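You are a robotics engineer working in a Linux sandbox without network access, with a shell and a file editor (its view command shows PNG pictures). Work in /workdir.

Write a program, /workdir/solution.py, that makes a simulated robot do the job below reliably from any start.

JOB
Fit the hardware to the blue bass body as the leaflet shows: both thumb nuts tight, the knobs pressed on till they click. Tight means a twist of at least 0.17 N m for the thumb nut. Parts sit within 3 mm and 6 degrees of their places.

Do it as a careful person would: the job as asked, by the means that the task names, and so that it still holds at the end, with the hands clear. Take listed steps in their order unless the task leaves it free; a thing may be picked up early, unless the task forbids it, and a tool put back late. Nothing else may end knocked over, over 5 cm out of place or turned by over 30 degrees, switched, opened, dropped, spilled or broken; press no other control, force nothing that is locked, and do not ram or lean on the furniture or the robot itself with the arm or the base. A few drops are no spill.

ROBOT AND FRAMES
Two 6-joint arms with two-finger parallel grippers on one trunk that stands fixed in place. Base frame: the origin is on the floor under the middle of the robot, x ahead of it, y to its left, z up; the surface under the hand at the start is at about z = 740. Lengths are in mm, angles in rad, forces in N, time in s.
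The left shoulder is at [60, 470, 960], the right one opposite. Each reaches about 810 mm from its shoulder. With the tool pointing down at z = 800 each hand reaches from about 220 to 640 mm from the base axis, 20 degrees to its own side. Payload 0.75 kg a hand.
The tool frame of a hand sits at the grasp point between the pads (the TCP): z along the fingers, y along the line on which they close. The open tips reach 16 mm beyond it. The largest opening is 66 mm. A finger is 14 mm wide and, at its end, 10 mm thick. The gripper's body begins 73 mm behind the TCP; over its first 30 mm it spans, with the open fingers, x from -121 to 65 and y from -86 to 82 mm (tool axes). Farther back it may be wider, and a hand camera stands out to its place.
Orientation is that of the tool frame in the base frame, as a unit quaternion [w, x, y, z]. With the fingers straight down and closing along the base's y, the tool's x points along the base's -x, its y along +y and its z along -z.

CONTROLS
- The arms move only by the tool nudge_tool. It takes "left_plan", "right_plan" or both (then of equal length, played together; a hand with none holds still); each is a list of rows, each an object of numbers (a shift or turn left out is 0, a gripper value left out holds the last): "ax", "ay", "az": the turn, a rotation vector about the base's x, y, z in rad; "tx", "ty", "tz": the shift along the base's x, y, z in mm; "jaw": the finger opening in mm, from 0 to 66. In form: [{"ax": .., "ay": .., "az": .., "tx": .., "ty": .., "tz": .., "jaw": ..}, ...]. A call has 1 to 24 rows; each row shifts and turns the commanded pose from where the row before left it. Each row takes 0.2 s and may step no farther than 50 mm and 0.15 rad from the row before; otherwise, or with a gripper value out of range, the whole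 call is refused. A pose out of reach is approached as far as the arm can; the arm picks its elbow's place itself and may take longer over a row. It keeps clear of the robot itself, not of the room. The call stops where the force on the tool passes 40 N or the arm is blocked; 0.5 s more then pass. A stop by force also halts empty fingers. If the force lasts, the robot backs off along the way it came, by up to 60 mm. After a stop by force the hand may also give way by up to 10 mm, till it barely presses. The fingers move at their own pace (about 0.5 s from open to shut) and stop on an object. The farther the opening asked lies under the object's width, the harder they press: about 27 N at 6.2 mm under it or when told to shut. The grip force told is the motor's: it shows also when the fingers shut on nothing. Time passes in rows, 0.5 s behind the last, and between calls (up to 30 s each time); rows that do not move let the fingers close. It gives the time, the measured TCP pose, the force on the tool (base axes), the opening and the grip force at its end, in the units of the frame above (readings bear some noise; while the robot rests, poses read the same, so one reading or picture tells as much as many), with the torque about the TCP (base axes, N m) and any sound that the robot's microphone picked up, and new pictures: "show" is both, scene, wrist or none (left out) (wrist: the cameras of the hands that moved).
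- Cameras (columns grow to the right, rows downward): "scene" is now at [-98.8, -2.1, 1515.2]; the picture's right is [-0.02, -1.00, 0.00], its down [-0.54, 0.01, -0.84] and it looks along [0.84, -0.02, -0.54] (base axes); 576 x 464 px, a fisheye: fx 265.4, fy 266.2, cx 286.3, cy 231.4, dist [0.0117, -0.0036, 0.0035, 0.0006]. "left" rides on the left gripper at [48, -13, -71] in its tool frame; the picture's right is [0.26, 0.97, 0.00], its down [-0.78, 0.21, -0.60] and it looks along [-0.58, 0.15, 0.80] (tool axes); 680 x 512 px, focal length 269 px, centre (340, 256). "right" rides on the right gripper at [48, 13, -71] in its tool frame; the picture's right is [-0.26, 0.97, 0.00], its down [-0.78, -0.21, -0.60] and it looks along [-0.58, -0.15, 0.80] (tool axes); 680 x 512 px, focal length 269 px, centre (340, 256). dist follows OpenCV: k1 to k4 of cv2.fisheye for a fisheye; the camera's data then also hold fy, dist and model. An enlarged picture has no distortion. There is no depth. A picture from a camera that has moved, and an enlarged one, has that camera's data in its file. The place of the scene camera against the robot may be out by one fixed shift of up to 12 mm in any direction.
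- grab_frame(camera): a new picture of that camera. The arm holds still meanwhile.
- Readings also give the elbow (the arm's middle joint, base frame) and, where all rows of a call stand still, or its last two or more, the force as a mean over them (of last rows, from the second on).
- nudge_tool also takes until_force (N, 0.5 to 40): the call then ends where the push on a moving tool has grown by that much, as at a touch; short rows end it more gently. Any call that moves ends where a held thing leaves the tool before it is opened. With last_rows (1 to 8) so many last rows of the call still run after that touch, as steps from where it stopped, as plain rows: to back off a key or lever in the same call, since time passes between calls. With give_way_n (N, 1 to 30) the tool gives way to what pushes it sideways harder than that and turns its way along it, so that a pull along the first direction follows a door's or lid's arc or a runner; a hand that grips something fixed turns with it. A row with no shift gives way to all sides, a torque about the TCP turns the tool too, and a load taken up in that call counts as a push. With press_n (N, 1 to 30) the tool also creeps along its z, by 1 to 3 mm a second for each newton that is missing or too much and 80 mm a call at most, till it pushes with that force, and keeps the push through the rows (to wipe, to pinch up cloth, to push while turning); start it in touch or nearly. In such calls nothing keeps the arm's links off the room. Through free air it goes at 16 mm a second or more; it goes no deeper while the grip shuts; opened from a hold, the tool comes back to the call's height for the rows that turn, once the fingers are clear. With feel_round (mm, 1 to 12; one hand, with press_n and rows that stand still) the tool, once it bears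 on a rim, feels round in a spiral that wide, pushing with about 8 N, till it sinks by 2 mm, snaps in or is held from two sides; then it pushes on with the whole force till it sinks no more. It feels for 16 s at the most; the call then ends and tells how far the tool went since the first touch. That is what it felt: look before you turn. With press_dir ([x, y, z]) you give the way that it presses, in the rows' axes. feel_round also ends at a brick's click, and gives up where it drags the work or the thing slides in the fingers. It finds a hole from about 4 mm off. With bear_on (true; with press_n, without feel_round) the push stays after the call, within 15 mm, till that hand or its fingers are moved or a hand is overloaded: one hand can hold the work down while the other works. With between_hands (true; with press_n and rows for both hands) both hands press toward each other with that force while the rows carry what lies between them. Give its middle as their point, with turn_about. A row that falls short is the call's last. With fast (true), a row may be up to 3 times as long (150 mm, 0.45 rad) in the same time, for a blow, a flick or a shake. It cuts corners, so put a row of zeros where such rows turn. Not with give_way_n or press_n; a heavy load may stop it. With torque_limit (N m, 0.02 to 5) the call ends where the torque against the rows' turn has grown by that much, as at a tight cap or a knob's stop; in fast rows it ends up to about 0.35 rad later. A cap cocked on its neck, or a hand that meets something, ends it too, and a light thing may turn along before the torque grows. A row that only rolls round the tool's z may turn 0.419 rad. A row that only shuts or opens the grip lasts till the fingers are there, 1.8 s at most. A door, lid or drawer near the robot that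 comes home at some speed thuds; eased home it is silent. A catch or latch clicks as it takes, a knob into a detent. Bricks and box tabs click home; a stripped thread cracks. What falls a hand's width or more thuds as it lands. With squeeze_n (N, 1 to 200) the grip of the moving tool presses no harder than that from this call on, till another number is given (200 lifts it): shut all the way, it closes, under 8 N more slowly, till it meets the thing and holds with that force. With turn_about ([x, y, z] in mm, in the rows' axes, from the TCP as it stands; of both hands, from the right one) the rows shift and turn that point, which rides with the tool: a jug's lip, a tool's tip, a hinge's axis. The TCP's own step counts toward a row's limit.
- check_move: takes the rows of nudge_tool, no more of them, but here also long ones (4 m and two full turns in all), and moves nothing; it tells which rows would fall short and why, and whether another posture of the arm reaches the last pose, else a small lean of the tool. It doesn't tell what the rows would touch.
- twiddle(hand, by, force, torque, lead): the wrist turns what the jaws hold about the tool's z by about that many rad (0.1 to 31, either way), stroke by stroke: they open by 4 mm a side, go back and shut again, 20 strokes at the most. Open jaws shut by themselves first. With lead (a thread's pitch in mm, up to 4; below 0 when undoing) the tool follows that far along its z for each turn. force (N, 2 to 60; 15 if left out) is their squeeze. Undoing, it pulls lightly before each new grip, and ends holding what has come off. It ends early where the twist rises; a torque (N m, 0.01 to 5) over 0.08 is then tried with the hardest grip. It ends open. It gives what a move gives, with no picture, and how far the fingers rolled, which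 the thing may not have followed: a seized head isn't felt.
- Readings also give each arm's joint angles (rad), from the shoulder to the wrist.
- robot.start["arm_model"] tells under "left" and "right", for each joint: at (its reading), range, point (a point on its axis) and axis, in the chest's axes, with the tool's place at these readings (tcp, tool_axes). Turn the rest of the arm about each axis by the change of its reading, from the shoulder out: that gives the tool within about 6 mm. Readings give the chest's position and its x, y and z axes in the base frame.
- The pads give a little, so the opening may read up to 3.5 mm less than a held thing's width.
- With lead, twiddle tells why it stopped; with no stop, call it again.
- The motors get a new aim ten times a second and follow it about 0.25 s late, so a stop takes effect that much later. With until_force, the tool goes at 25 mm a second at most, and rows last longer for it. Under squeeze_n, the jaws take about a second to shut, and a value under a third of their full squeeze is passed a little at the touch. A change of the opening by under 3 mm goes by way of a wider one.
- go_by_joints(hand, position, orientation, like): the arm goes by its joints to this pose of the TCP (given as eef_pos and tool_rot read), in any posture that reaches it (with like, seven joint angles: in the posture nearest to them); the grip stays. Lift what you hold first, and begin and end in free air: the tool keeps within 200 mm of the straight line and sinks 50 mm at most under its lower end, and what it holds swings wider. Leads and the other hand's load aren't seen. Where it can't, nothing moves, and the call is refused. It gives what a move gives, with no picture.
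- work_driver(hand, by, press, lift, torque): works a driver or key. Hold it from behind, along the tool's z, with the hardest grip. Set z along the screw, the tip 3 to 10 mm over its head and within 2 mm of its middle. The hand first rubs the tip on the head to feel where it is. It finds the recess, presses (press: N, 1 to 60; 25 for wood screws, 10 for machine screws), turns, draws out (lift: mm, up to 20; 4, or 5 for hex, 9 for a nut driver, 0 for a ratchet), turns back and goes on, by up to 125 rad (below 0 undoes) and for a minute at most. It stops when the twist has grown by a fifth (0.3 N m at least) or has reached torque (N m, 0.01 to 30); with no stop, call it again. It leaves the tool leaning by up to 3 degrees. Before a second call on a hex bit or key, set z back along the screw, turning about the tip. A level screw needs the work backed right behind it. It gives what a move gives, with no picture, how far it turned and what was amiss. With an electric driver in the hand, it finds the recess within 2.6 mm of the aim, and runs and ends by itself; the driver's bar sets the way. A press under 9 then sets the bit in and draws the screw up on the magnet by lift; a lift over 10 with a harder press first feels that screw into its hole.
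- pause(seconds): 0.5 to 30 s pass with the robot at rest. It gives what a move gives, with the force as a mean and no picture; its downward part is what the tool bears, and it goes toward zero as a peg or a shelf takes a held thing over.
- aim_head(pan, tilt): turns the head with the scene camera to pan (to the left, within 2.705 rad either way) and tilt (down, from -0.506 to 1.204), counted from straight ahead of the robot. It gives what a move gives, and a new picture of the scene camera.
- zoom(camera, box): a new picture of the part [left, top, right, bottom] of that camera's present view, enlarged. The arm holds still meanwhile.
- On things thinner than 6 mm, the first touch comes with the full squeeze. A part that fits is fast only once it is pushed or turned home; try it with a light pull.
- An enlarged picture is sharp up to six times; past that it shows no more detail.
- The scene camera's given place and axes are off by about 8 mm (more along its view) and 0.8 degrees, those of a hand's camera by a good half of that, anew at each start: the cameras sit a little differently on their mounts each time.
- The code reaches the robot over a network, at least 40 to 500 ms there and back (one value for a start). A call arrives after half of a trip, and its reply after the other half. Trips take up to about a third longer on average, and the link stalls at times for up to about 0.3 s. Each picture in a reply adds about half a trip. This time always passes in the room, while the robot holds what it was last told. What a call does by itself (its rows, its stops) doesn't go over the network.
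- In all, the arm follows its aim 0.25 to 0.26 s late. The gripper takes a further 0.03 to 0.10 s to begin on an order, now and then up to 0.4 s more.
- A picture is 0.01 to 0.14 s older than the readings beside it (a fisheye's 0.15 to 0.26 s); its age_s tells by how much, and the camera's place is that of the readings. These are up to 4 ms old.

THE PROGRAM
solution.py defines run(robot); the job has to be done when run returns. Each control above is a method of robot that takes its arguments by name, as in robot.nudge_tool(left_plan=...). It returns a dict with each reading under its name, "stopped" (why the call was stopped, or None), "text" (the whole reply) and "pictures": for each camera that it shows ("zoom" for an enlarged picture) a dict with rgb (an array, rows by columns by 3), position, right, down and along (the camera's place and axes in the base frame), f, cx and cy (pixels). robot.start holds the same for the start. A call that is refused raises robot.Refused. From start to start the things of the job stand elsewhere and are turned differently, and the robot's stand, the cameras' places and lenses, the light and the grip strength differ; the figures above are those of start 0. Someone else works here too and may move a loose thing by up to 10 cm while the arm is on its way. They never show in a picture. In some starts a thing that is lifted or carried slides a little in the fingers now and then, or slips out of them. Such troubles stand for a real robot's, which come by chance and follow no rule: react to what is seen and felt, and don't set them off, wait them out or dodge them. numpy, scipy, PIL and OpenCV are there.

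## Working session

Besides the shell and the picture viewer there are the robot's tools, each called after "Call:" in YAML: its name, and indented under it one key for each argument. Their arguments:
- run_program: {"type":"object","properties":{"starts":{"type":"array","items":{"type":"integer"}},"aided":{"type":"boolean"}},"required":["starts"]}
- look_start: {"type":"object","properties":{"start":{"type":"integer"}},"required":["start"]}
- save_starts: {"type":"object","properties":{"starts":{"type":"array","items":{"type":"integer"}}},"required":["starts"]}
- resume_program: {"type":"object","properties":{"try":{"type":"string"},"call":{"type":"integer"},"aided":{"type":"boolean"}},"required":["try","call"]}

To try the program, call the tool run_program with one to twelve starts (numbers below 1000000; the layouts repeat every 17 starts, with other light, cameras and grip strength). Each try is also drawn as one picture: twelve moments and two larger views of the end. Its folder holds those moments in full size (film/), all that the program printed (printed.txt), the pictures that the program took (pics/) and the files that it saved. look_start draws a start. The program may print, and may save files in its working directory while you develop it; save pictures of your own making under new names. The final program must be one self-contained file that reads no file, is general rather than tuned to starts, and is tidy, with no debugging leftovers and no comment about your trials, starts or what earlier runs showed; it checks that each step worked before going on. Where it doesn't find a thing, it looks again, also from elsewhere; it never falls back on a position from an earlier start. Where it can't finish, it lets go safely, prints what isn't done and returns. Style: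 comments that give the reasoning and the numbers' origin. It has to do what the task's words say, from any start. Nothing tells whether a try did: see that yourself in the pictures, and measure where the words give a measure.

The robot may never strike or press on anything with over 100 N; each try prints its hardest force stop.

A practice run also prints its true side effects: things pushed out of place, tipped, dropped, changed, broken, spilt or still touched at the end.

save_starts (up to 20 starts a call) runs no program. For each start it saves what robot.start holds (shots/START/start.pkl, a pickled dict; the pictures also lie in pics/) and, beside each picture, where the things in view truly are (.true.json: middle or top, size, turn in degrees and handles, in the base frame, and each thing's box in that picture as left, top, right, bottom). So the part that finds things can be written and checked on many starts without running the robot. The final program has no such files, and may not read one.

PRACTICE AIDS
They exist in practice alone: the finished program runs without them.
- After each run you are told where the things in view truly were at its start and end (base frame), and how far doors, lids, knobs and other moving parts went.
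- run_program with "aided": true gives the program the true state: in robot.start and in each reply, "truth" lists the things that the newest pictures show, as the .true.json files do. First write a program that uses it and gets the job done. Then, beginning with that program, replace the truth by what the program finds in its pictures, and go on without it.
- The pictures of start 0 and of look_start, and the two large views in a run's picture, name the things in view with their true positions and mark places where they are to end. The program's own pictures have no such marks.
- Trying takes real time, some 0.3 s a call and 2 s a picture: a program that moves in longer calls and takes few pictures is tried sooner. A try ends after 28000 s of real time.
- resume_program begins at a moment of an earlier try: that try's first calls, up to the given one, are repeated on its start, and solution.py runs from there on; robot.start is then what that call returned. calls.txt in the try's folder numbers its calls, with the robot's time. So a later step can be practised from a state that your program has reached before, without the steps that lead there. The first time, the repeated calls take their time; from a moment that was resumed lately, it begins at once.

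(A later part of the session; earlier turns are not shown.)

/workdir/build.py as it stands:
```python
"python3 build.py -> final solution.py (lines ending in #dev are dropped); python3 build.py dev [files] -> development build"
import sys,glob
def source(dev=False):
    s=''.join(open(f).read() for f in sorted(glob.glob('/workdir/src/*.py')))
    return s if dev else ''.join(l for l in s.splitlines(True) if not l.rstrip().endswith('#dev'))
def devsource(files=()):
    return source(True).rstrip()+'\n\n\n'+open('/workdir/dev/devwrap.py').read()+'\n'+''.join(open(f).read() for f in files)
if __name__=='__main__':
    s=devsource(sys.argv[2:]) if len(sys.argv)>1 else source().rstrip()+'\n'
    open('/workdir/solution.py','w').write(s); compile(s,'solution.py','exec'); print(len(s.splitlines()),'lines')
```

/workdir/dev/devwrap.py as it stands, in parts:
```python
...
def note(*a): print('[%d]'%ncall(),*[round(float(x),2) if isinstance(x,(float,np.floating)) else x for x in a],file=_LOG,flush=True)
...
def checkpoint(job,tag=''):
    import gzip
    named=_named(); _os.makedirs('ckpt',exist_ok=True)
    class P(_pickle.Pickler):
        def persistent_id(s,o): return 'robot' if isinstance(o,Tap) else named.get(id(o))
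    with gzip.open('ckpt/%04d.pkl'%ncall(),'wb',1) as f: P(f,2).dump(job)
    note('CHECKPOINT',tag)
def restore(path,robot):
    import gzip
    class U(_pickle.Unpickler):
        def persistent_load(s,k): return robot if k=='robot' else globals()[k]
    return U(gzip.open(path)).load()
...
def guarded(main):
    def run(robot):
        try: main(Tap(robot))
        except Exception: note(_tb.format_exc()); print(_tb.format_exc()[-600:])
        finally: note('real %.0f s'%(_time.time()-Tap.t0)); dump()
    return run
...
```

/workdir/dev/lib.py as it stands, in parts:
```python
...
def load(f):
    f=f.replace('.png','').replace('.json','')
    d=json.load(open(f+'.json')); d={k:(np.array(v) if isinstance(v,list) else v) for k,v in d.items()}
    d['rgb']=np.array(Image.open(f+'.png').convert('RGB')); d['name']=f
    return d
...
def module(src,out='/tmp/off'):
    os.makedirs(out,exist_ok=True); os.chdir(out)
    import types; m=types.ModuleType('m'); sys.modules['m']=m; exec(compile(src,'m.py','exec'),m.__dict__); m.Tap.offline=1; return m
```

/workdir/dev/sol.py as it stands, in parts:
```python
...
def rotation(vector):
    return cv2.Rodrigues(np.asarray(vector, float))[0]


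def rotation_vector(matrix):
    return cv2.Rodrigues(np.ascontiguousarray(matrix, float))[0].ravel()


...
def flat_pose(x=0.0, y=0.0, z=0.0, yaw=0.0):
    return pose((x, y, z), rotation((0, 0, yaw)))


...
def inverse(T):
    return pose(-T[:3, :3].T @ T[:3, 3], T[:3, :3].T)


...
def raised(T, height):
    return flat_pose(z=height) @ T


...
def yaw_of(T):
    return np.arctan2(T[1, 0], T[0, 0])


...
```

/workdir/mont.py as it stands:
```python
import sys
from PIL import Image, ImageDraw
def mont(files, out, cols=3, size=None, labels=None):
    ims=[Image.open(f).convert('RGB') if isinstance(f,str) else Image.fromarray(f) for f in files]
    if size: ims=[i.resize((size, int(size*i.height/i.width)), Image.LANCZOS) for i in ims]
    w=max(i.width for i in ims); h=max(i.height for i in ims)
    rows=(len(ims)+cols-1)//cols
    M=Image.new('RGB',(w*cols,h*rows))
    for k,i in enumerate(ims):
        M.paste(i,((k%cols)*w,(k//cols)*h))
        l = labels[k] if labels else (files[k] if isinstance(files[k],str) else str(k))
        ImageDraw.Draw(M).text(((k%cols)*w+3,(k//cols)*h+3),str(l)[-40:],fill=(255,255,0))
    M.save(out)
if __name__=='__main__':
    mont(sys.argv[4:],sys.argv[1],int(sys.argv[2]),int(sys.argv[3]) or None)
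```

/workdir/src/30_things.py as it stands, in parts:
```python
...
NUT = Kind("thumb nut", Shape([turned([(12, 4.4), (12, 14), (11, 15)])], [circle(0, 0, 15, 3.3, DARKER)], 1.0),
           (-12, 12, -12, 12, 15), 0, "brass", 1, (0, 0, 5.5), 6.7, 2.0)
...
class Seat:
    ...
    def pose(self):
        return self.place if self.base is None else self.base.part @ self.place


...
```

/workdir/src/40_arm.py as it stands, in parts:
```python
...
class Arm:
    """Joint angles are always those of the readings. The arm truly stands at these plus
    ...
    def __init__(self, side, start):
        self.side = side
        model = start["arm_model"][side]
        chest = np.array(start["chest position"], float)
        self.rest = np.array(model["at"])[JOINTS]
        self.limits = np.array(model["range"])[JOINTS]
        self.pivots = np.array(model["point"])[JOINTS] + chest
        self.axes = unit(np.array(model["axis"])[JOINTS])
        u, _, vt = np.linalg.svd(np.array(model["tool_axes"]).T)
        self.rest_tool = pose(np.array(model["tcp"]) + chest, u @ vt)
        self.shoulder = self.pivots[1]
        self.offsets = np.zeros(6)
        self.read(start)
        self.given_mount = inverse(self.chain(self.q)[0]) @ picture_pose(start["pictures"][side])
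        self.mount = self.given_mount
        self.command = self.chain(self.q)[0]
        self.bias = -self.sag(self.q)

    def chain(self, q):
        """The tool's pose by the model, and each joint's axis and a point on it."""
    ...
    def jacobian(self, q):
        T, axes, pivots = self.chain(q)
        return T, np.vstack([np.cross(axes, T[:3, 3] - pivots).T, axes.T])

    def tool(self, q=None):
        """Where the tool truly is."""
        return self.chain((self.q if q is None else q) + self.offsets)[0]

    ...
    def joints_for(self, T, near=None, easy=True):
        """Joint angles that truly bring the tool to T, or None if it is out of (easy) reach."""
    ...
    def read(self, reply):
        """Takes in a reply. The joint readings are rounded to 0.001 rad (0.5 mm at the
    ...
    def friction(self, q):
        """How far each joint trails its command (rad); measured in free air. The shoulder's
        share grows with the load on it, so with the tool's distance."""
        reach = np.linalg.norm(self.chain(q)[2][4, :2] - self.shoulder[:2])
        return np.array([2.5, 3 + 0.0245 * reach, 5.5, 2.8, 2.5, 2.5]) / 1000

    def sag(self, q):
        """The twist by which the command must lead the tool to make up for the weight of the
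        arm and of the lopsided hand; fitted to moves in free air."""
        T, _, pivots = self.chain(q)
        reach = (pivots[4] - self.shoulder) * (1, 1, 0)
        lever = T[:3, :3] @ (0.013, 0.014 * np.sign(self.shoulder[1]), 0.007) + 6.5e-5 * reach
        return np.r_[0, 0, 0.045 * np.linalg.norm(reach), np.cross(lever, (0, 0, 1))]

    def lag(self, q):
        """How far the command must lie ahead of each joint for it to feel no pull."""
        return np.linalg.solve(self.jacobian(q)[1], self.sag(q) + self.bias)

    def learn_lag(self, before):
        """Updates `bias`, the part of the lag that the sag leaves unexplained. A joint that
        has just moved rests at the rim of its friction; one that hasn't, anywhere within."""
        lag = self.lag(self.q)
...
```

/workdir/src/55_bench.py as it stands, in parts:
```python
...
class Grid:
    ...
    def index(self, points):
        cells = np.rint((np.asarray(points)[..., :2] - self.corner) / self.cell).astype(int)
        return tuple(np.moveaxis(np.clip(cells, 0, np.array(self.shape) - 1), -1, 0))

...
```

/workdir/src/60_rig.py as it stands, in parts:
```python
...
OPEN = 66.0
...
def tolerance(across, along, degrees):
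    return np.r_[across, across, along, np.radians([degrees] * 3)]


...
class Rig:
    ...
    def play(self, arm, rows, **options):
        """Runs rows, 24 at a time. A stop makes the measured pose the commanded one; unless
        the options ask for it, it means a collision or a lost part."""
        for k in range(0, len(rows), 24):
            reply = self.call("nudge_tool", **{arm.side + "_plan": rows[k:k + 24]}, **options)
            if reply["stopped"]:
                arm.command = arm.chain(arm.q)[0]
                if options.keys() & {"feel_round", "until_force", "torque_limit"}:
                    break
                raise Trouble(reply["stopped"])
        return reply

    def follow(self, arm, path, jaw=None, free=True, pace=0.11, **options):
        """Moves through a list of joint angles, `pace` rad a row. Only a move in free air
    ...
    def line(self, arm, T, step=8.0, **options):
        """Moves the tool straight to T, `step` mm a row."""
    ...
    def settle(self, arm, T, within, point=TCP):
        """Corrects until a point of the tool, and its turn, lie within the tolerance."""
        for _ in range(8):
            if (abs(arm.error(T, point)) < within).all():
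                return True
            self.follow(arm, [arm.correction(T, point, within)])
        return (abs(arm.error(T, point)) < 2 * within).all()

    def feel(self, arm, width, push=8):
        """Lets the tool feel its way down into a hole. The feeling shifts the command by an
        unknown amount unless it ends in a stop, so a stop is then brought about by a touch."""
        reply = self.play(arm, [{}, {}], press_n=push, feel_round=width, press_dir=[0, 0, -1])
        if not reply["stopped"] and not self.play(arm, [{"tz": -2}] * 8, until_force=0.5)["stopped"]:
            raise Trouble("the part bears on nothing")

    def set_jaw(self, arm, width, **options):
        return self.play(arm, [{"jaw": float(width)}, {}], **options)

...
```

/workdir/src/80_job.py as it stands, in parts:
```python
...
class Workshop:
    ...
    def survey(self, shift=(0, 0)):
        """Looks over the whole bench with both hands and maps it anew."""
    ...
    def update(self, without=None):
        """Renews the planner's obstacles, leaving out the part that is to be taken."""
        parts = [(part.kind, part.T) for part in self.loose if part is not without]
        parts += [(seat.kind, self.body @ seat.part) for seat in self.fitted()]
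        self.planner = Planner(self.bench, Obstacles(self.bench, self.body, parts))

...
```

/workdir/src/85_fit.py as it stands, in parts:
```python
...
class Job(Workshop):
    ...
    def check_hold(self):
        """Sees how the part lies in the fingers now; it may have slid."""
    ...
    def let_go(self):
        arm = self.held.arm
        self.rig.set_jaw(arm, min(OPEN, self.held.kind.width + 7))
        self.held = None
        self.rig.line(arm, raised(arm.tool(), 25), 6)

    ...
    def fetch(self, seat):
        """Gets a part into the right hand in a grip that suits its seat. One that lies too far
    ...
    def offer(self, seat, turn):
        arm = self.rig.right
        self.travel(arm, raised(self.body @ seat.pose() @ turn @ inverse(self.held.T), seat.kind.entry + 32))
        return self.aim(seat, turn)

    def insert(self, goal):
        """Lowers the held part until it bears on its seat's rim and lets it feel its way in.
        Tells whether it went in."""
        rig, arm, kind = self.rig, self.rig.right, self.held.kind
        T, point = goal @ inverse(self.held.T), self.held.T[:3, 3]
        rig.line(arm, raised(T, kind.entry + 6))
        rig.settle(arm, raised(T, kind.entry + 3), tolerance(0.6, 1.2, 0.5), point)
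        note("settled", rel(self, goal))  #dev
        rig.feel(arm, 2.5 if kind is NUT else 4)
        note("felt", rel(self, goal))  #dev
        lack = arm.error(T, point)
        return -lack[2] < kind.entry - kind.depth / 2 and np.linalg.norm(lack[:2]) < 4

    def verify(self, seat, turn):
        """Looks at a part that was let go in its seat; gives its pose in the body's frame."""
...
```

```bash
cd /workdir && cat > dev/t21.py <<'EOF'
from lib import *
def series(run):
    L=pickle.load(open(f'/workdir/runs/{run}/log.pkl','rb')); st=L[0][2]
    arm=Arm('right',st); cmd=arm.chain(arm.q)[0]; out=[]
    for n,kw,r in L[1:]:
        if n!='nudge_tool': continue
        arm.read(r)
        if 'right_plan' not in kw: continue
        for row in kw['right_plan']:
            cmd=pose(cmd[:3,3]+[row.get(k,0) for k in('tx','ty','tz')],rotation([row.get(k,0) for k in('ax','ay','az')])@cmd[:3,:3])
        T,J=arm.jacobian(arm.q); e=np.r_[cmd[:3,3]-T[:3,3],rotation_vector(cmd[:3,:3]@T[:3,:3].T)]
        out.append((e,np.r_[r['right_ft_force'],r['right_wrist_torque']],J,arm.q.copy(),T))
        if r['stopped']: break
    return out
if __name__=='__main__':
  for run in ('013_start2','013_start14'):
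    S=series(run); E=np.array([s[0] for s in S]); W=np.array([s[1] for s in S]); E[:,3:]*=1000
    print(run,len(S)); print('mean e',E.mean(0),'sd',E.std(0)); print('mean w',W.mean(0),'sd',W.std(0))
    print(np.corrcoef(E.T,W.T)[:6,6:])
    dq=np.array([np.linalg.solve(s[2],s[0]) for s in S])*1000; tau=np.array([s[2].T@np.r_[s[1][:3]/1000,s[1][3:]] for s in S])
    print('joint sd',dq.std(0),tau.std(0)); print(np.corrcoef(dq.T,tau.T)[:6,6:])
  for e,w,J,q,T in S[-22:]: print(np.r_[e[:3],e[3:]*1000],w,np.linalg.solve(J,e)*1000,J.T@np.r_[w[:3]/1000,w[3:]])
EOF
cd dev && python3 t21.py
```

```text
013_start2 43
mean e [ 1.57  0.61 -2.12 -4.04 -8.22 -0.97] sd [ 2.94  1.69  5.92 13.76 16.19  5.05]
mean w [-0.65 -1.17  2.64 -0.02  0.06  0.  ] sd [6.52 3.16 7.27 0.11 0.22 0.05]
[[-0.59 -0.19 -0.18 -0.23  0.08  0.11]
 [-0.5  -0.35 -0.31 -0.06 -0.07  0.05]
 [ 0.45  0.4  -0.83  0.18 -0.49 -0.1 ]
 [ 0.09  0.12 -0.34 -0.26 -0.08 -0.03]
 [-0.28 -0.27  0.55  0.01  0.3   0.03]
 [ 0.19  0.19 -0.24  0.11 -0.3  -0.47]]
joint sd [ 5.5  20.25 16.53 15.31 14.7  14.88] [0.36 2.55 2.12 0.17 1.49 0.04]
[[ 0.21  0.13  0.11  0.01  0.01  0.22]
 [-0.01 -0.64  0.23  0.08  0.68 -0.08]
 [-0.08  0.16 -0.53 -0.18 -0.61  0.15]
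 [-0.23 -0.1  -0.03 -0.18  0.03 -0.36]
 [-0.07  0.04  0.21  0.22  0.13  0.09]
 [ 0.22  0.04  0.11  0.28  0.08  0.21]]
013_start14 57
mean e [  2.55  -0.67  -1.69  -7.47 -11.68  -1.41] sd [ 3.37  1.26  5.77 12.77 16.69  6.29]
mean w [-0.64 -0.72  1.4   0.01  0.05  0.01] sd [6.28 2.6  6.81 0.1  0.21 0.05]
[[-0.35 -0.11 -0.54 -0.06 -0.2  -0.13]
 [-0.33 -0.56 -0.07  0.23 -0.07 -0.13]
 [ 0.26  0.04 -0.79  0.11 -0.45 -0.2 ]
 [ 0.23 -0.01 -0.03  0.07  0.23  0.1 ]
 [-0.13 -0.09  0.7  -0.15  0.42  0.21]
 [ 0.01  0.05 -0.05  0.14 -0.24 -0.38]]
joint sd [ 7.3  16.94 13.2  18.68 14.39 21.2 ] [0.42 2.61 2.3  0.14 1.3  0.04]
[[-0.02  0.1   0.19 -0.03  0.11  0.12]
 [ 0.03 -0.66 -0.04  0.24  0.47 -0.17]
 [ 0.2   0.04 -0.36 -0.19 -0.44  0.04]
 [ 0.01 -0.07 -0.1   0.02 -0.05 -0.06]
 [-0.23 -0.1   0.05  0.29  0.12 -0.02]
 [-0.09  0.07  0.1  -0.06  0.05 -0.01]]
[ -0.05  -0.52  -7.42 -18.29  -9.27  -7.1 ] [ 1.7   0.    4.6  -0.02  0.17  0.08] [  7.91  16.02  11.18 -25.76 -40.62  35.33] [ 0.19 -1.7  -1.37 -0.04 -0.16 -0.08]
[  4.17  -0.12  -5.35 -22.9  -19.57  -5.99] [-2.9   0.1   3.5   0.02  0.19  0.  ] [ 13.03  14.43   2.3  -31.82 -41.28  45.25] [-0.15 -0.4   0.93 -0.06  0.76  0.  ]
[  3.51  -0.66  -5.34 -22.35 -17.13  -4.42] [-6.    0.4   4.    0.09 -0.19 -0.05] [ 11.06  14.38   2.4  -32.18 -38.74  42.05] [-0.3  -0.3   1.9   0.01  1.03  0.05]
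[ 10.14  -3.53   6.03 -28.88 -52.57  -0.33] [-1.   -0.3  -9.9   0.06 -0.22 -0.05] [  6.27 -19.19   1.05 -27.05 -39.53  27.28] [-0.21  3.27  1.99  0.02 -0.06  0.04]
[  4.54   0.94   0.65 -15.95 -10.19  -8.05] [-9.5  -2.5  -3.    0.06 -0.21 -0.04] [  8.4    7.37 -15.54 -20.69   0.26  27.61] [-0.43  2.26  4.08 -0.14  1.74  0.04]
[ -0.04   0.02  -3.17 -12.96   4.77  -3.61] [ 2.6   0.2   0.9   0.05  0.17 -0.05] [  5.46   9.75  -4.75 -14.85   1.84  17.97] [-0.18 -0.62 -1.04  0.05 -0.36  0.05]
[ 2.93 -1.72 -0.69 -9.04 -3.08 -3.19] [-8.1  -1.5  -0.9  -0.02 -0.2   0.03] [ -0.78   7.26 -10.62 -11.69   1.81   9.49] [ 0.05  1.44  3.15 -0.08  1.45 -0.03]
[  8.04   0.19   6.92  -6.48 -27.87  -1.22] [-2.2   0.3  -4.4   0.06  0.18 -0.07] [  2.29  -6.72 -16.86 -13.99  -2.78  11.89] [0.24 2.41 2.01 0.22 0.58 0.07]
[  6.3    0.04   5.39  -4.27 -24.75  -2.98] [-0.2  -0.5  -4.   -0.12  0.16  0.05] [  1.42  -6.78 -10.19 -10.62  -6.76  10.68] [-0.15  1.98  1.24 -0.18  0.23 -0.05]
[  6.16  -0.99   5.73 -10.69 -23.81  -6.8 ] [-3.1  -1.6  -3.6   0.12 -0.15 -0.04] [  1.94  -7.28 -10.83 -18.13  -3.66  19.57] [-0.48  1.91  1.95 -0.08  0.49  0.04]
[  0.96  -0.98  -2.54 -11.64   0.95  -8.55] [-2.1  -1.3   0.    0.04 -0.11  0.01] [  2.55   8.46  -5.09 -14.19  -0.67  19.64] [-0.39  0.23  0.76 -0.14  0.34 -0.01]
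[  0.86  -0.01  -2.98 -11.8    2.94   3.35] [ 1.9   0.1   0.1   0.05  0.07 -0.05] [  4.66  10.69  -7.32 -13.94   1.52   9.75] [-0.16 -0.27 -0.68  0.04 -0.32  0.05]
[ 4.39  0.3  -1.61 -6.94 -6.45  1.23] [-5.4  -1.4   1.2  -0.03  0.09  0.03] [  2.5   11.92 -15.28  -9.99  -1.82   7.3 ] [-0.14  0.41  1.93 -0.1   1.2  -0.03]
[ 1.27 -0.97 -4.86 -8.67  3.78 -0.87] [ 2.3   0.4   4.2  -0.06  0.47  0.02] [ 0.89 15.14 -7.65 -9.92 -2.3   7.74] [ 0.01 -1.73 -1.43  0.01  0.   -0.01]
[ 1.03 -1.3  -5.69 -9.67  7.95 -2.83] [ 1.6   1.5   9.5  -0.05  0.39  0.02] [  0.36  18.23  -9.91 -10.29   1.13   9.44] [ 0.54 -4.08 -2.59  0.21  0.01 -0.02]
[ 1.82 -0.97 -6.62 -9.3   5.76 -2.48] [-4.2  -0.4  10.4  -0.01  0.38  0.04] [  0.79  21.12 -11.32 -10.28  -2.58   9.48] [ 0.21 -3.58 -0.52  0.09  1.2  -0.04]
[  0.33  -1.29  -9.23 -10.08   8.73  -2.39] [ 0.1   1.   14.8  -0.09  0.36  0.05] [  0.79  23.92  -5.58 -10.56  -8.06   9.49] [ 0.48 -6.22 -3.3   0.13  0.28 -0.05]
[ -0.41  -1.5  -10.93 -10.89  13.77  -2.67] [-0.9   0.9  18.1  -0.12  0.34  0.03] [  0.58  27.93  -5.88 -10.5   -6.66   9.56] [ 0.49 -7.54 -3.74  0.13  0.45 -0.03]
[  2.66  -0.88 -10.39 -11.22   5.48  -2.51] [-9.5  -1.3  16.5  -0.14  0.3   0.07] [  1.54  30.8  -13.43 -12.78 -10.14  11.68] [ 0.28 -5.53 -0.01 -0.03  2.18 -0.07]
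[ -0.48  -0.46 -13.28 -15.04  14.14   1.37] [-7.8  -1.2  18.   -0.06  0.31  0.02] [  4.74  33.44  -6.35 -15.65 -10.68  12.75] [ 0.13 -6.47 -1.03  0.04  1.82 -0.02]
[ -1.49  -0.6  -15.12 -17.96  20.17   3.74] [-3.2  -0.7  23.6  -0.13  0.28 -0.06] [  5.63  37.77  -6.71 -18.06  -8.2   12.79] [-0.11 -9.67 -4.17 -0.    0.84  0.06]
[  9.47   1.19  14.26  -5.2  -41.77   0.68] [ 1.3   0.3  -9.3   0.05 -0.18 -0.03] [  4.54 -22.65 -17.69 -15.09  -0.02  12.43] [-0.    3.72  1.61  0.02 -0.46  0.03]
```

```bash
cd /workdir && cat > dev/t22.py <<'EOF'
from lib import *
m=module(build.devsource())
L=pickle.load(open('/workdir/runs/016_start2/log.pkl','rb'))
J=m.restore('/workdir/runs/016_start2/ckpt/0140.pkl',None); R=J.rig.right; H=J.held.T; goal=J.goal
print(H,goal,np.degrees(R.offsets),R.bias[:3],R.bias[3:]*1000,sep='\n')
cmd=R.command
for i,(n,kw,r) in enumerate(L):
    if 141<=135+i<=153 and n=='nudge_tool':
        for row in kw['right_plan']:
            cmd=pose(cmd[:3,3]+[row.get(k,0) for k in('tx','ty','tz')],rotation([row.get(k,0) for k in('ax','ay','az')])@cmd[:3,:3])
        R.read(r); T=R.chain(R.q)[0]
        print(135+i,R.q,'true z',np.degrees(R.tool()[:2,2]),'read z',np.degrees(T[:2,2]),'cmd z',np.degrees(cmd[:2,2]),'sag',np.degrees(R.sag(R.q)[3:5]),cmd[:3,3]-T[:3,3])
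EOF
cd dev && python3 t22.py
```

```text
[[-0.94 -0.34  0.02 -0.8 ]
 [-0.34  0.94 -0.02  0.42]
 [-0.01 -0.02 -1.   21.8 ]
 [ 0.    0.    0.    1.  ]]
[[   0.5    -0.87    0.    384.96]
 [   0.87    0.5    -0.   -291.92]
 [   0.      0.      1.    786.31]
 [   0.      0.      0.      1.  ]]
[ 0.8   0.2  -0.28 -2.03 -0.9  -0.21]
[ -1.75   1.04 -16.54]
[-0.34 11.21  3.87]
141 [ 0.5   0.34  2.01  0.01  0.81 -0.87] true z [ 0.56 -0.85] read z [-1.02 -0.05] cmd z [-1.1  0.1] sag [-0.23 -1.84] [ 0.09 -0.03 -0.08]
142 [ 0.51  0.35  1.99 -0.01  0.83  0.03] true z [ 0.28 -2.15] read z [-1.35 -1.37] cmd z [-2.3  -1.06] sag [-0.39 -0.93] [-2.83 -0.74 -2.81]
143 [0.46 0.35 2.01 0.11 0.81 2.47] true z [-1.73  2.53] read z [-3.17  3.52] cmd z [-1.21  4.35] sag [ 1.68 -0.89] [-1.69  0.72  3.46]
144 [0.46 0.34 2.01 0.11 0.81 2.47] true z [-1.89  2.6 ] read z [-3.32  3.6 ] cmd z [-1.21  4.35] sag [ 1.68 -0.89] [-0.37  0.67  3.79]
145 [ 0.51  0.37  1.98 -0.01  0.85  0.14] true z [-0.74 -2.85] read z [-2.4  -2.03] cmd z [-2.46 -1.18] sag [-0.35 -0.81] [-1.7   0.25  0.01]
146 [ 0.47  0.32  2.05  0.09  0.75 -2.71] true z [0.79 2.92] read z [-0.62  3.76] cmd z [1.29 3.59] sag [ 1.41 -1.96] [ 0.97 -0.36  4.36]
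148 [ 0.47  0.32  2.05  0.09  0.75 -2.71] true z [0.78 2.86] read z [-0.63  3.7 ] cmd z [1.29 3.59] sag [ 1.41 -1.96] [0.93 0.17 4.3 ]
149 [ 0.51  0.36  1.99 -0.02  0.83  0.11] true z [-0.01 -2.49] read z [-1.65 -1.7 ] cmd z [-2.4  -1.21] sag [-0.36 -0.84] [-2.91  0.   -2.11]
150 [0.46 0.35 2.   0.11 0.82 2.46] true z [-1.96  2.4 ] read z [-3.4  3.4] cmd z [-1.22  4.35] sag [ 1.68 -0.88] [-2.   -0.02  3.43]
151 [0.46 0.35 2.   0.12 0.82 2.46] true z [-2.06  2.69] read z [-3.48  3.7 ] cmd z [-1.22  4.35] sag [ 1.68 -0.89] [-1.48  0.    3.49]
152 [ 0.51  0.37  1.98 -0.02  0.85  0.15] true z [-0.91 -3.07] read z [-2.57 -2.24] cmd z [-2.47 -1.18] sag [-0.34 -0.8 ] [-2.16  0.19 -0.63]
153 [ 0.47  0.33  2.05  0.09  0.75 -2.71] true z [0.86 2.94] read z [-0.55  3.78] cmd z [1.29 3.59] sag [ 1.41 -1.96] [-0.29  0.23  4.42]
```

```bash
cd /workdir && cat dev/t18.py; ls runs; cat > dev/t23.py <<'EOF'
from lib import *
def series(run,side):
    L=pickle.load(open(f'/workdir/runs/{run}/log.pkl','rb')); st=L[0][2]
    arm=Arm(side,st); cmd=arm.chain(arm.q)[0]; out=[]
    for n,kw,r in L[1:]:
        if n in('twiddle','go_by_joints'): break
        if n!='nudge_tool': continue
        q0=arm.q.copy(); arm.read(r)
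        if side+'_plan' not in kw: continue
        if r['stopped'] or 'press_n' in kw: break
        for row in kw[side+'_plan']:
            cmd=pose(cmd[:3,3]+[row.get(k,0) for k in('tx','ty','tz')],rotation([row.get(k,0) for k in('ax','ay','az')])@cmd[:3,:3])
        T,J=arm.jacobian(arm.q); e=np.r_[cmd[:3,3]-T[:3,3],rotation_vector(cmd[:3,:3]@T[:3,:3].T)]
        d=arm.q-q0
        if (abs(d)>.01).sum()>=5: out.append((e-J@(np.sign(d)*arm.friction(arm.q)),T,(arm.chain(arm.q)[2][4]-arm.shoulder)*(1,1,0)))
    return out
def X(T,reach):
    # rotation lag = lever x z; lever = R a + b reach + c
    Z=np.array([0,0,1.]); cols=[np.cross(T[:3,k],Z) for k in range(3)]+[np.cross(reach/1000,Z)]
    return np.array(cols).T[:2]
if __name__=='__main__':
  for run in sorted(os.listdir('/workdir/runs')):
    if int(run[:3]) not in (10,11,12,13): continue
    for side in('left','right'):
        try: S=series(run,side)
        except Exception as e: print(run,e); continue
        if len(S)<7: continue
        A=np.vstack([X(T,re) for e,T,re in S]); y=np.concatenate([e[3:5] for e,_,_ in S])*1000
        c=np.linalg.solve(A.T@A+np.diag([.01,.01,.01,.001]),A.T@y)
        B=np.array([[np.linalg.norm(re)/1000,1] for e,T,re in S]); z=np.array([e[2] for e,_,_ in S]); cz=np.linalg.lstsq(B,z,rcond=None)[0]
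        print(run,side,len(S),c,'res %.1f'%(y-A@c).std(),'z',cz,'res %.1f'%(z-B@cz).std(),'xy',np.array([e[:2] for e,_,_ in S]).mean(0),np.array([e[:2] for e,_,_ in S]).std(0))
EOF
cd dev && python3 t23.py
```

```text
from lib import *
for side in('right','left'):
  X=[];Y=[];G=[]
  for g,run in enumerate(['012_start%d'%s for s in (0,2,6,9,13,14)]+['008_start1','008_start2','008_start3']):
    L=pickle.load(open(f'/workdir/runs/{run}/log.pkl','rb')); st=L[0][2]; a=Arm(side,st); c0=a.command.copy()
    def feats(q):
        T,ax,pv=a.chain(q); z=np.array([0,0,1.]); r=(pv[4]-a.shoulder)*[1,1,0]
        F=np.zeros((6,8))
        F[3:,0]=np.cross(T[:3,0],z); F[3:,1]=np.cross(T[:3,2],z); F[3:,2]=np.cross(r/500,z); F[3:,3]=np.cross(T[:3,1],z)
        F[:3,4]=T[:3,0]; F[:3,5]=r/500; F[2,6]=np.linalg.norm(r)/500; F[:3,7]=T[:3,2]
        return F
    f0=feats(a.q)
    for n,kw,r in L[1:]:
        if n!='nudge_tool' or side+'_plan' not in kw: continue
        if r['stopped'] or len(kw)>1: break
        for row in kw[side+'_plan']:
            a.command=pose(a.command[:3,3]+[row.get(k,0) for k in('tx','ty','tz')],rotation([row.get(k,0) for k in('ax','ay','az')])@a.command[:3,:3])
        b=a.q; a.read(r); qc=a.converge(a.command,a.q); way=np.clip((a.q-b)/.002,-1,1)
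        if abs(a.q-b).max()<.05 or abs(way).min()<1: continue
        T=a.chain(a.q)[0]; Tc=a.chain(qc-way*a.friction(a.q))[0]
        Y.append(np.r_[Tc[:3,3]-T[:3,3],1000*rotation_vector(Tc[:3,:3]@T[:3,:3].T)]); X.append(feats(a.q)-f0); G.append(g)
  X=np.array(X);Y=np.array(Y);G=np.array(G)
  for g in set(G): X[G==g]-=X[G==g].mean(0); Y[G==g]-=Y[G==g].mean(0)
  for use in (range(8),[0,2,5,6],[0,6],[0]):
    A=X[:,:,list(use)]; c=np.linalg.lstsq(A.reshape(-1,A.shape[2]),Y.ravel(),rcond=None)[0]; print(side,len(Y),c,Y.std(0),(Y-A@c).std(0))
002_start0
003_start1
004_start1
005_start1
006_start1
007_start1
007_start19
008_start1
008_start2
008_start3
009_start1
010_start2
010_start3
011_start20
011_start37
012_start0
012_start13
012_start14
012_start2
012_start6
012_start9
013_start14
013_start2
014_start2
015_start2
016_start2
010_start2 right 13 [ 13.57 -16.8    1.26  59.83] res 5.2 z [ 33.71 -13.11] res 1.8 xy [ 2.66 -4.22] [ 3.28 16.6 ]
010_start3 right 11 [ 13.12 -11.92   8.01  60.72] res 3.0 z [ 38.34 -12.11] res 2.5 xy [2.25 0.96] [1.58 1.89]
011_start20 right 15 [ 13.96 -17.28   4.99  67.85] res 3.3 z [ 36.14 -13.16] res 1.5 xy [3.08 0.53] [1.75 1.48]
011_start37 right 13 [ 11.18 -16.57   4.47  57.36] res 2.6 z [ 34.03 -11.73] res 0.9 xy [3.82 2.09] [0.81 1.33]
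012_start0 left 7 [14.32 11.3  11.38 47.5 ] res 3.0 z [ 78.67 -31.14] res 2.1 xy [0.11 0.5 ] [0.99 1.72]
012_start0 right 16 [ 11.56 -15.41   8.05  57.65] res 3.5 z [ 34.7  -13.16] res 1.3 xy [1.83 1.05] [2.04 1.03]
012_start13 left 7 [10.79  8.71  7.33 49.4 ] res 2.1 z [ 79.86 -30.78] res 3.1 xy [-0.41 -0.21] [1.54 2.67]
012_start13 right 17 [ 15.36 -15.85   5.16  55.93] res 3.2 z [ 35.36 -14.98] res 1.3 xy [0.47 0.36] [1.77 1.54]
012_start14 right 16 [ 11.3  -14.4    5.8   59.29] res 2.9 z [ 39.35 -14.55] res 0.9 xy [1.83 0.63] [2.57 1.57]
012_start2 left 7 [13.17 10.92  5.52 52.03] res 2.7 z [ 64.06 -24.37] res 1.7 xy [ 1.41 -1.29] [1.56 1.36]
012_start2 right 17 [ 12.7  -15.79   4.94  58.24] res 3.0 z [ 42.88 -15.87] res 1.2 xy [1.21 0.71] [1.26 1.08]
012_start6 left 7 [14.55 19.71 -2.46 66.11] res 4.7 z [ 57.26 -21.89] res 2.7 xy [ 1.01 -0.67] [1.99 0.96]
012_start6 right 15 [ 10.85 -13.87   6.33  55.27] res 2.8 z [ 45.31 -17.14] res 1.4 xy [2.31 1.47] [2.1  1.52]
012_start9 left 7 [16.54  9.74  9.94 54.78] res 2.4 z [ 61.61 -24.09] res 1.5 xy [ 0.7  -0.48] [1.94 0.61]
012_start9 right 16 [ 13.59 -17.38   5.68  54.97] res 3.4 z [ 40.75 -17.89] res 1.2 xy [ 0.7  -0.31] [2.06 0.88]
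013_start14 left 31 [14.54 13.22  6.2  57.85] res 3.8 z [ 45.67 -14.94] res 2.3 xy [ 0.92 -1.21] [1.91 1.69]
013_start14 right 25 [ 11.95 -15.     9.27  57.1 ] res 3.9 z [ 44.47 -16.71] res 2.1 xy [ 2.21 -0.13] [1.85 0.97]
013_start2 left 16 [12.75 13.13  5.12 57.53] res 3.0 z [ 57.31 -20.92] res 1.2 xy [ 0.89 -1.7 ] [1.63 1.73]
013_start2 right 24 [ 12.67 -15.96   8.18  61.34] res 3.3 z [ 42.09 -15.4 ] res 1.3 xy [1.63 0.89] [2.28 1.24]
```

```bash
cd /workdir && cat > dev/t24.py <<'EOF'
from lib import *
def logof(run):
    L=pickle.load(open(f'/workdir/runs/{run}/log.pkl','rb')); return L
def series(L,side):
    "segments between stops: (q at the segment's start, [(lag twist, q, cmd)])"
    arm=Arm(side,L[0][2]); cmd=arm.chain(arm.q)[0]; segs=[(arm.q.copy(),[])]
    for n,kw,r in L[1:]:
        if n in('twiddle','go_by_joints'): break
        if n!='nudge_tool': continue
        q0=arm.q.copy(); arm.read(r)
        if side+'_plan' not in kw: continue
        if r['stopped'] and 'measured one' in r['stopped']: cmd=arm.chain(arm.q)[0]; segs.append((arm.q.copy(),[])); continue
        if r['stopped'] or 'press_n' in kw: break
        for row in kw[side+'_plan']:
            cmd=pose(cmd[:3,3]+[row.get(k,0) for k in('tx','ty','tz')],rotation([row.get(k,0) for k in('ax','ay','az')])@cmd[:3,:3])
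        T,J=arm.jacobian(arm.q); e=np.r_[cmd[:3,3]-T[:3,3],rotation_vector(cmd[:3,:3]@T[:3,:3].T)]
        d=arm.q-q0
        if (abs(d)>.01).sum()>=5: segs[-1][1].append((e-J@(np.sign(d)*arm.friction(arm.q)),arm.q.copy()))
    return arm,segs
def feats(a,q):
    T,ax,pv=a.chain(q); z=np.array([0,0,1.]); r=(pv[4]-a.shoulder)*[1,1,0]/1000
    F=np.zeros((6,8))
    for k in range(3): F[3:,k]=np.cross(T[:3,k],z)
    F[3:,3]=np.cross(r,z); F[2,4]=np.linalg.norm(r); F[:3,5]=r; F[:3,6]=T[:3,2]*(1,1,0); F[:3,7]=r*(pv[4,2]-a.shoulder[2])/1000
    return F,T[:3,:3]
S=np.r_[1,1,1,1000,1000,1000]
def rows(a,seg):
    F0,R0=feats(a,seg[0]); X=[];Y=[]
    for e,q in seg[1]:
        F,R=feats(a,q); F=F.copy(); F[:3]-=F0[:3]; F[3:]-=R@R0.T@F0[3:]; X.append(F); Y.append(e*S)
    return np.array(X),np.array(Y)
if __name__=='__main__':
  C={}
  for side in('left','right'):
    X=[];Y=[]
    for run in sorted(os.listdir('/workdir/runs')):
        if int(run[:3]) not in (11,12,13): continue
        a,segs=series(logof(run),side)
        if segs[0][1]: x,y=rows(a,segs[0]); X.append(x); Y.append(y)
    X=np.vstack(X);Y=np.vstack(Y)
    for use in (range(8),[0,1,2,3,4,5],[0,2,3,4],[2,3,4],[3,4]):
        A=X[:,:,list(use)]; c=np.linalg.lstsq(A.reshape(-1,A.shape[2]),Y.ravel(),rcond=None)[0]; print(side,len(Y),c,'mean',(Y-A@c).mean(0),'sd',(Y-A@c).std(0))
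        if len(use)==8: C[side]=c
  L=logof('013_start2')[:87]+logof('015_start2')[1:]
  a,segs=series(L,'right'); x,y=rows(a,segs[1]); print(y-x@C['right'])
  print('persistent trim'); x,y=rows(a,(segs[0][0],segs[1][1])); print(y-x@C['right'])
  print(a.chain(segs[0][0])[0],a.chain(segs[1][0])[0],[np.round(np.degrees(yaw_of(a.chain(q)[0]))) for e,q in segs[1][1]])
EOF
cd dev && python3 t24.py
```

```text
left 88 [  2.73  -1.23  11.36  53.03  65.33   5.92   0.58 -35.14] mean [ 0.32  0.18  2.63 -1.53 -0.92  0.25] sd [1.52 1.6  2.75 3.44 3.84 4.55]
left 88 [ 2.73 -1.23 11.36 53.03 65.33 -1.08] mean [ 0.82 -0.91  2.63 -1.53 -0.92  0.25] sd [1.83 1.79 2.75 3.44 3.84 4.55]
left 88 [ 4.08 10.87 53.19 65.33] mean [ 0.77 -0.97  2.63 -1.56 -0.76  0.43] sd [1.85 1.77 2.75 3.47 3.87 4.55]
left 88 [12.29 53.11 65.33] mean [ 0.77 -0.97  2.63 -1.57 -0.85  0.48] sd [1.85 1.77 2.75 3.47 3.87 4.53]
left 88 [53.68 65.33] mean [ 0.77 -0.97  2.63 -4.02 -0.77  0.43] sd [1.85 1.77 2.75 4.17 4.76 4.53]
right 174 [  8.87  -0.9    8.51  52.47  29.32  13.98   1.92 -50.68] mean [ 0.   -0.05  2.1   2.3  -2.25  0.06] sd [1.3  1.05 1.74 3.32 4.27 3.74]
right 174 [ 8.87 -0.9   8.51 52.47 29.32  2.18] mean [ 1.67  1.08  2.1   2.3  -2.25  0.06] sd [2.09 1.35 1.74 3.32 4.27 3.74]
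right 174 [ 8.82  8.51 52.39 29.32] mean [ 1.86  0.66  2.1   2.28 -2.28  0.08] sd [2.13 1.42 1.74 3.31 4.26 3.76]
right 174 [10.27 52.07 29.32] mean [ 1.86  0.66  2.1   2.24 -2.47 -0.16] sd [2.13 1.42 1.74 3.37 4.25 3.76]
right 174 [51.23 29.32] mean [ 1.86  0.66  2.1   2.64 -3.03 -0.16] sd [2.13 1.42 1.74 3.78 4.52 3.75]
[[  0.8    0.55   3.41   6.19  -3.86   3.87]
 [  0.01  -1.18   0.84   2.78   4.92  -2.22]
 [  0.59   2.26   2.73   1.99  -9.23  -0.61]
 [  0.59  -0.31   4.09   2.07  -2.59   2.56]
 [ -0.78  -1.42   4.32  -1.53  -4.84  -3.58]
 [ -3.16  -0.79 -11.82  -3.35  18.79   5.31]
 [  4.1    0.93   3.14   3.24 -17.28   4.01]
 [  0.36   0.99   1.99   1.59   0.52   1.07]
 [  1.5    3.06   1.73   6.15  -7.38  -6.33]
 [  0.53   1.1    2.44   2.93  -2.08   1.84]]
persistent trim
[[ -3.21  -0.83   4.02  14.44   1.14   3.73]
 [ -4.    -2.56   1.45  10.76  10.11  -3.81]
 [ -3.41   0.88   3.34  11.2  -11.15   1.55]
 [ -3.42  -1.68   4.7   -2.94   5.24  -0.02]
 [ -4.79  -2.79   4.93  -6.67   2.88  -6.24]
 [ -7.16  -2.17 -11.21   0.72  27.04   2.39]
 [  0.09  -0.45   3.75   7.35  -8.95   1.39]
 [ -3.65  -0.39   2.6    2.99  10.06   1.11]
 [ -2.5    1.69   2.34   2.57   1.57  -6.29]
 [ -3.48  -0.27   3.05  -0.54   6.92   1.62]]
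[[  -1.     -0.     -0.01  328.14]
 [  -0.      1.     -0.01 -129.23]
 [   0.01   -0.01   -1.    996.62]
 [   0.      0.      0.      1.  ]] [[  -1.      0.04   -0.01  439.68]
 [   0.04    1.      0.02 -297.99]
 [   0.01    0.02   -1.    800.92]
 [   0.      0.      0.      1.  ]] [np.float64(177.0), np.float64(179.0), np.float64(133.0), np.float64(-93.0), np.float64(-92.0), np.float64(-152.0), np.float64(-152.0), np.float64(-132.0), np.float64(-102.0), np.float64(-103.0)]
```

```bash
cd /workdir/dev && cat > t25.py <<'EOF'
from t24 import *
X=[];Y=[]
for side in('left','right'):
    for run in sorted(os.listdir('/workdir/runs')):
        if int(run[:3]) not in (11,12,13): continue
        a,segs=series(logof(run),side)
        if len(segs[0][1])>4:
            x,y=rows(a,segs[0]); x[:,:3]-=x[:,:3].mean(0); y[:,:3]-=y[:,:3].mean(0); X.append(x); Y.append(y)
X=np.vstack(X);Y=np.vstack(Y)
for use in (range(8),[0,2,3,4,5,7],[0,2,3,4,7],[0,2,3,4]):
    A=X[:,:,list(use)]; c=np.linalg.lstsq(A.reshape(-1,A.shape[2]),Y.ravel(),rcond=None)[0]; print(len(Y),c,'mean',(Y-A@c).mean(0),'sd',(Y-A@c).std(0))
EOF
python3 t25.py
```

```text
262 [  8.22  -1.03   9.05  52.7   46.02   9.71   0.57 -48.08] mean [ 0.   -0.   -0.    0.97 -1.76  0.1 ] sd [1.32 1.31 2.   3.84 4.2  4.03]
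262 [  8.38   9.01  52.67  46.02   9.62 -49.64] mean [ 0.   -0.   -0.    0.96 -1.74  0.18] sd [1.31 1.33 2.   3.84 4.2  4.05]
262 [  8.38   9.01  52.67  46.02 -23.37] mean [ 0.    0.   -0.    0.96 -1.74  0.18] sd [1.6  1.51 2.   3.84 4.2  4.05]
262 [ 8.38  9.01 52.67 46.02] mean [ 0.    0.   -0.    0.96 -1.74  0.18] sd [1.89 1.41 2.   3.84 4.2  4.05]
```

```bash
cd /workdir && python3 - <<'EOF'
p='src/40_arm.py'; s=open(p).read()
s=s.replace('''        self.command = self.chain(self.q)[0]
        self.bias = -self.sag(self.q)
''','''        self.rebase()
''')
a=s.index('    def sag('); b=s.index('    def lag(')
s=s[:a]+'''    def sag(self, q):
        """The twist by which the command must lead the tool to make up for the weight of the
        arm and the hand; fitted to moves in free air."""
        T, _, pivots = self.chain(q)
        reach, height = (pivots[4] - self.shoulder) * (1, 1, 0), pivots[4, 2] - self.shoulder[2]
        shift = (0.0096 - 5e-5 * height) * reach + (0, 0, 0.046 * np.linalg.norm(reach))
        lever = T[:3, :3] @ (0.0084, 0, 0.009) + 5.3e-5 * reach
        return np.r_[shift, np.cross(lever, (0, 0, 1))]

    def rebase(self):
        """At the start and after a stop, the robot's command is the one that holds the arm still."""
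        self.bias = np.zeros(6)
        self.command = self.chain(self.q + self.lag(self.q))[0]

'''+s[b:]
open(p,'w').write(s)
p='src/60_rig.py'; s=open(p).read()
s=s.replace("                arm.command = arm.chain(arm.q)[0]\n","                arm.rebase()\n")
a=s.index('    def feel('); b=s.index('    def set_jaw(')
s=s[:a]+s[b:]
s=s.replace('{"feel_round", "until_force", "torque_limit"}','{"feel_round", "torque_limit"}')
open(p,'w').write(s)
p='src/85_fit.py'; s=open(p).read()
s=s.replace("rig.feel(arm, 2.5 if kind is NUT else 4)","rig.play(arm, [{}, {}], press_n=8, feel_round=4, press_dir=[0, 0, -1])")
open(p,'w').write(s)
EOF
cat > dev/x8.py <<'EOF'
def main(robot):
    J=Job(robot); J.survey(); checkpoint(J,'surveyed'); rig=J.rig; R=rig.right
    seat=J.seats[0]; turn=J.fetch(seat)
    for k in range(3):
        goal=J.offer(seat,turn)
        if J.insert(goal): break
    J.let_go(); rig.line(R,raised(R.tool(),30),15,jaw=OPEN); J.verify(seat,turn); J.update(); checkpoint(J,'bridge')
    seat=J.seats[1]; turn=J.turn=J.fetch(seat); goal=J.goal=J.offer(seat,turn); checkpoint(J,'nut offered')
    H=J.held.T; p=H[:3,3]; B=J.body
    for o in [(0,0),(0,1),(0,-1),(1,0),(-1,0),(0,2),(0,-2),(2,0),(-2,0)]:
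        G=flat_pose(*o)@goal; T=G@inverse(H)
        rig.line(R,raised(T,13)); rig.settle(R,raised(T,9.5),tolerance(.5,1.2,.7),p); a=(R.tool()@H)[:3,3]-goal[:3,3]; out=[]
        for z in (6,4,2):
            r=rig.follow(R,[R.joints_for(raised(T,z),R.q,False)],free=False); out.append((R.tool()@H)[:3,3]-goal[:3,3])
        note(o,a,*out,r['right_ft_force'][2])
        rig.line(R,raised(T,20))
    J.check_hold()
run=guarded(main)
EOF
python3 build.py dev dev/x8.py
```

```text
1594 lines
```

Call:
run_program:
  starts: [21,22,25]

```text
start 21: the program ran to its end; ended at 156 s after 73 calls; force stops 0; side effects: none; picture: runs/017_start21/film.png
truly, at the start (base frame, mm): pickup middle [326.0, 204.0, 752.0], turned 89.0 degrees; pickup middle [409.0, 306.0, 752.0], turned -130.0 degrees; bridge middle [306.0, -405.0, 747.0], turned -83.0 degrees; saddle middle [552.0, 151.0, 747.0], turned 62.0 degrees; saddle middle [603.0, 201.0, 747.0], turned -101.0 degrees; saddle middle [570.0, 247.0, 747.0], turned -95.0 degrees; saddle middle [508.0, 265.0, 747.0], turned 61.0 degrees; block battery middle [381.0, -485.0, 748.0], turned -128.0 degrees; control plate middle [487.0, -404.0, 756.0], turned 8.0 degrees; thumb rest middle [444.0, 213.0, 747.0], turned 34.0 degrees; thumb nut middle [387.0, -568.0, 747.0], turned -2.0 degrees; thumb nut middle [543.0, -561.0, 747.0], turned 120.0 degrees; dome knob middle [261.0, -563.0, 749.0], turned -28.0 degrees; diffuser block middle [434.0, 419.0, 792.0], turned -89.0 degrees; diffuser block middle [362.0, 420.0, 792.0], turned -92.0 degrees; bass body middle [439.0, -120.0, 767.0], turned -90.0 degrees
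truly, at the end (base frame, mm): pickup middle [326.0, 204.0, 752.0], turned 89.0 degrees; pickup middle [409.0, 306.0, 752.0], turned -130.0 degrees; bridge middle [306.0, -405.0, 747.0], turned -83.0 degrees; block battery middle [381.0, -485.0, 748.0], turned -128.0 degrees; control plate middle [487.0, -404.0, 756.0], turned 8.0 degrees; thumb rest middle [444.0, 213.0, 747.0], turned 34.0 degrees; thumb nut middle [387.0, -568.0, 747.0], turned -2.0 degrees; dome knob middle [628.0, -406.0, 749.0], turned -76.0 degrees; dome knob middle [614.0, -476.0, 749.0], turned 162.0 degrees; dome knob middle [261.0, -563.0, 749.0], turned -28.0 degrees; diffuser block middle [290.0, 416.0, 792.0], turned -91.0 degrees; diffuser block middle [362.0, 420.0, 792.0], turned -92.0 degrees; diffuser block middle [434.0, 419.0, 792.0], turned -89.0 degrees; diffuser block middle [290.0, 499.0, 767.0], turned -88.0 degrees; diffuser block middle [362.0, 496.0, 767.0], turned -91.0 degrees; diffuser block middle [434.0, 497.0, 767.0], turned -89.0 degrees
Traceback (most recent call last):
  File "solution.py", line 1555, in run
    try: main(Tap(robot))
         ~~~~^^^^^^^^^^^^
  File "solution.py", line 1579, in main
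    seat=J.seats[0]; turn=J.fetch(seat)
                          ~~~~~~~^^^^^^
  File "solution.py", line 1467, in fetch
    raise Trouble(f"there is no way to grip the {kind.name}")
<run_path>.Trouble: there is no way to grip the bridge

start 22: the program ran to its end; ended at 134 s after 75 calls; force stops 0; side effects: none; picture: runs/017_start22/film.png
truly, at the start (base frame, mm): pickup middle [385.0, 340.0, 752.0], turned 50.0 degrees; pickup middle [288.0, 303.0, 752.0], turned 23.0 degrees; bridge middle [336.0, -426.0, 747.0], turned -94.0 degrees; saddle middle [609.0, 216.0, 747.0], turned 135.0 degrees; saddle middle [388.0, 145.0, 747.0], turned -55.0 degrees; saddle middle [353.0, 268.0, 747.0], turned -27.0 degrees; saddle middle [502.0, 171.0, 747.0], turned -131.0 degrees; block battery middle [630.0, -499.0, 748.0], turned 30.0 degrees; control plate middle [472.0, -485.0, 756.0], turned -67.0 degrees; thumb rest middle [335.0, 173.0, 747.0], turned 62.0 degrees; thumb nut middle [342.0, -539.0, 747.0], turned 126.0 degrees; thumb nut middle [523.0, -598.0, 747.0], turned 90.0 degrees; dome knob middle [280.0, -528.0, 749.0], turned -153.0 degrees; dome knob middle [338.0, -602.0, 749.0], turned 159.0 degrees; bass body middle [439.0, -120.0, 767.0], turned -90.0 degrees; diffuser block middle [362.0, 420.0, 792.0], turned -92.0 degrees
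truly, at the end (base frame, mm): pickup middle [385.0, 340.0, 752.0], turned 50.0 degrees; pickup middle [288.0, 303.0, 752.0], turned 23.0 degrees; bridge middle [336.0, -426.0, 747.0], turned -94.0 degrees; saddle middle [609.0, 216.0, 747.0], turned 135.0 degrees; saddle middle [388.0, 145.0, 747.0], turned -55.0 degrees; saddle middle [353.0, 268.0, 747.0], turned -27.0 degrees; block battery middle [630.0, -499.0, 748.0], turned 30.0 degrees; control plate middle [472.0, -485.0, 756.0], turned -67.0 degrees; thumb rest middle [335.0, 173.0, 747.0], turned 62.0 degrees; thumb nut middle [342.0, -539.0, 747.0], turned 126.0 degrees; thumb nut middle [523.0, -598.0, 747.0], turned 90.0 degrees; dome knob middle [586.0, -412.0, 749.0], turned 109.0 degrees; dome knob middle [280.0, -528.0, 749.0], turned -153.0 degrees; dome knob middle [338.0, -602.0, 749.0], turned 159.0 degrees; diffuser block middle [290.0, 416.0, 792.0], turned -91.0 degrees; diffuser block middle [362.0, 420.0, 792.0], turned -92.0 degrees
Traceback (most recent call last):
  File "solution.py", line 1555, in run
    try: main(Tap(robot))
         ~~~~^^^^^^^^^^^^
  File "solution.py", line 1579, in main
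    seat=J.seats[0]; turn=J.fetch(seat)
                          ~~~~~~~^^^^^^
  File "solution.py", line 1467, in fetch
    raise Trouble(f"there is no way to grip the {kind.name}")
<run_path>.Trouble: there is no way to grip the bridge

start 25: the program ran to its end; ended at 138 s after 76 calls; force stops 0; side effects: none; picture: runs/017_start25/film.png
truly, at the start (base frame, mm): pickup middle [300.0, 201.0, 752.0], turned -63.0 degrees; pickup middle [367.0, 336.0, 752.0], turned -169.0 degrees; bridge middle [307.0, -402.0, 747.0], turned -89.0 degrees; saddle middle [424.0, 370.0, 747.0], turned 142.0 degrees; saddle middle [469.0, 302.0, 747.0], turned 83.0 degrees; saddle middle [401.0, 242.0, 747.0], turned -80.0 degrees; saddle middle [672.0, 207.0, 747.0], turned -173.0 degrees; control plate middle [455.0, -470.0, 756.0], turned -75.0 degrees; thumb rest middle [523.0, 186.0, 747.0], turned 147.0 degrees; thumb nut middle [594.0, -421.0, 747.0], turned 98.0 degrees; dome knob middle [370.0, -465.0, 749.0], turned 25.0 degrees; bass body middle [439.0, -120.0, 767.0], turned -90.0 degrees; diffuser block middle [362.0, 420.0, 792.0], turned -92.0 degrees; diffuser block middle [290.0, 416.0, 792.0], turned -91.0 degrees; diffuser block middle [434.0, 419.0, 792.0], turned -89.0 degrees; diffuser block middle [506.0, 417.0, 792.0], turned -92.0 degrees
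truly, at the end (base frame, mm): pickup middle [300.0, 201.0, 752.0], turned -63.0 degrees; pickup middle [367.0, 336.0, 752.0], turned -169.0 degrees; bridge middle [307.0, -402.0, 747.0], turned -89.0 degrees; saddle middle [424.0, 370.0, 747.0], turned 142.0 degrees; saddle middle [469.0, 302.0, 747.0], turned 83.0 degrees; saddle middle [401.0, 242.0, 747.0], turned -80.0 degrees; saddle middle [672.0, 207.0, 747.0], turned -173.0 degrees; control plate middle [455.0, -470.0, 756.0], turned -75.0 degrees; thumb rest middle [523.0, 186.0, 747.0], turned 147.0 degrees; thumb nut middle [339.0, -521.0, 747.0], turned 105.0 degrees; thumb nut middle [594.0, -421.0, 747.0], turned 98.0 degrees; dome knob middle [370.0, -465.0, 749.0], turned 25.0 degrees; dome knob middle [711.0, -524.0, 749.0], turned 177.0 degrees; dome knob middle [336.0, -610.0, 749.0], turned -37.0 degrees; diffuser block middle [290.0, 416.0, 792.0], turned -91.0 degrees; diffuser block middle [362.0, 420.0, 792.0], turned -92.0 degrees
Traceback (most recent call last):
  File "solution.py", line 1555, in run
    try: main(Tap(robot))
         ~~~~^^^^^^^^^^^^
  File "solution.py", line 1579, in main
    seat=J.seats[0]; turn=J.fetch(seat)
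                          ~~~~~~~^^^^^^
  File "solution.py", line 1467, in fetch
    raise Trouble(f"there is no way to grip the {kind.name}")
<run_path>.Trouble: there is no way to grip the bridge
```

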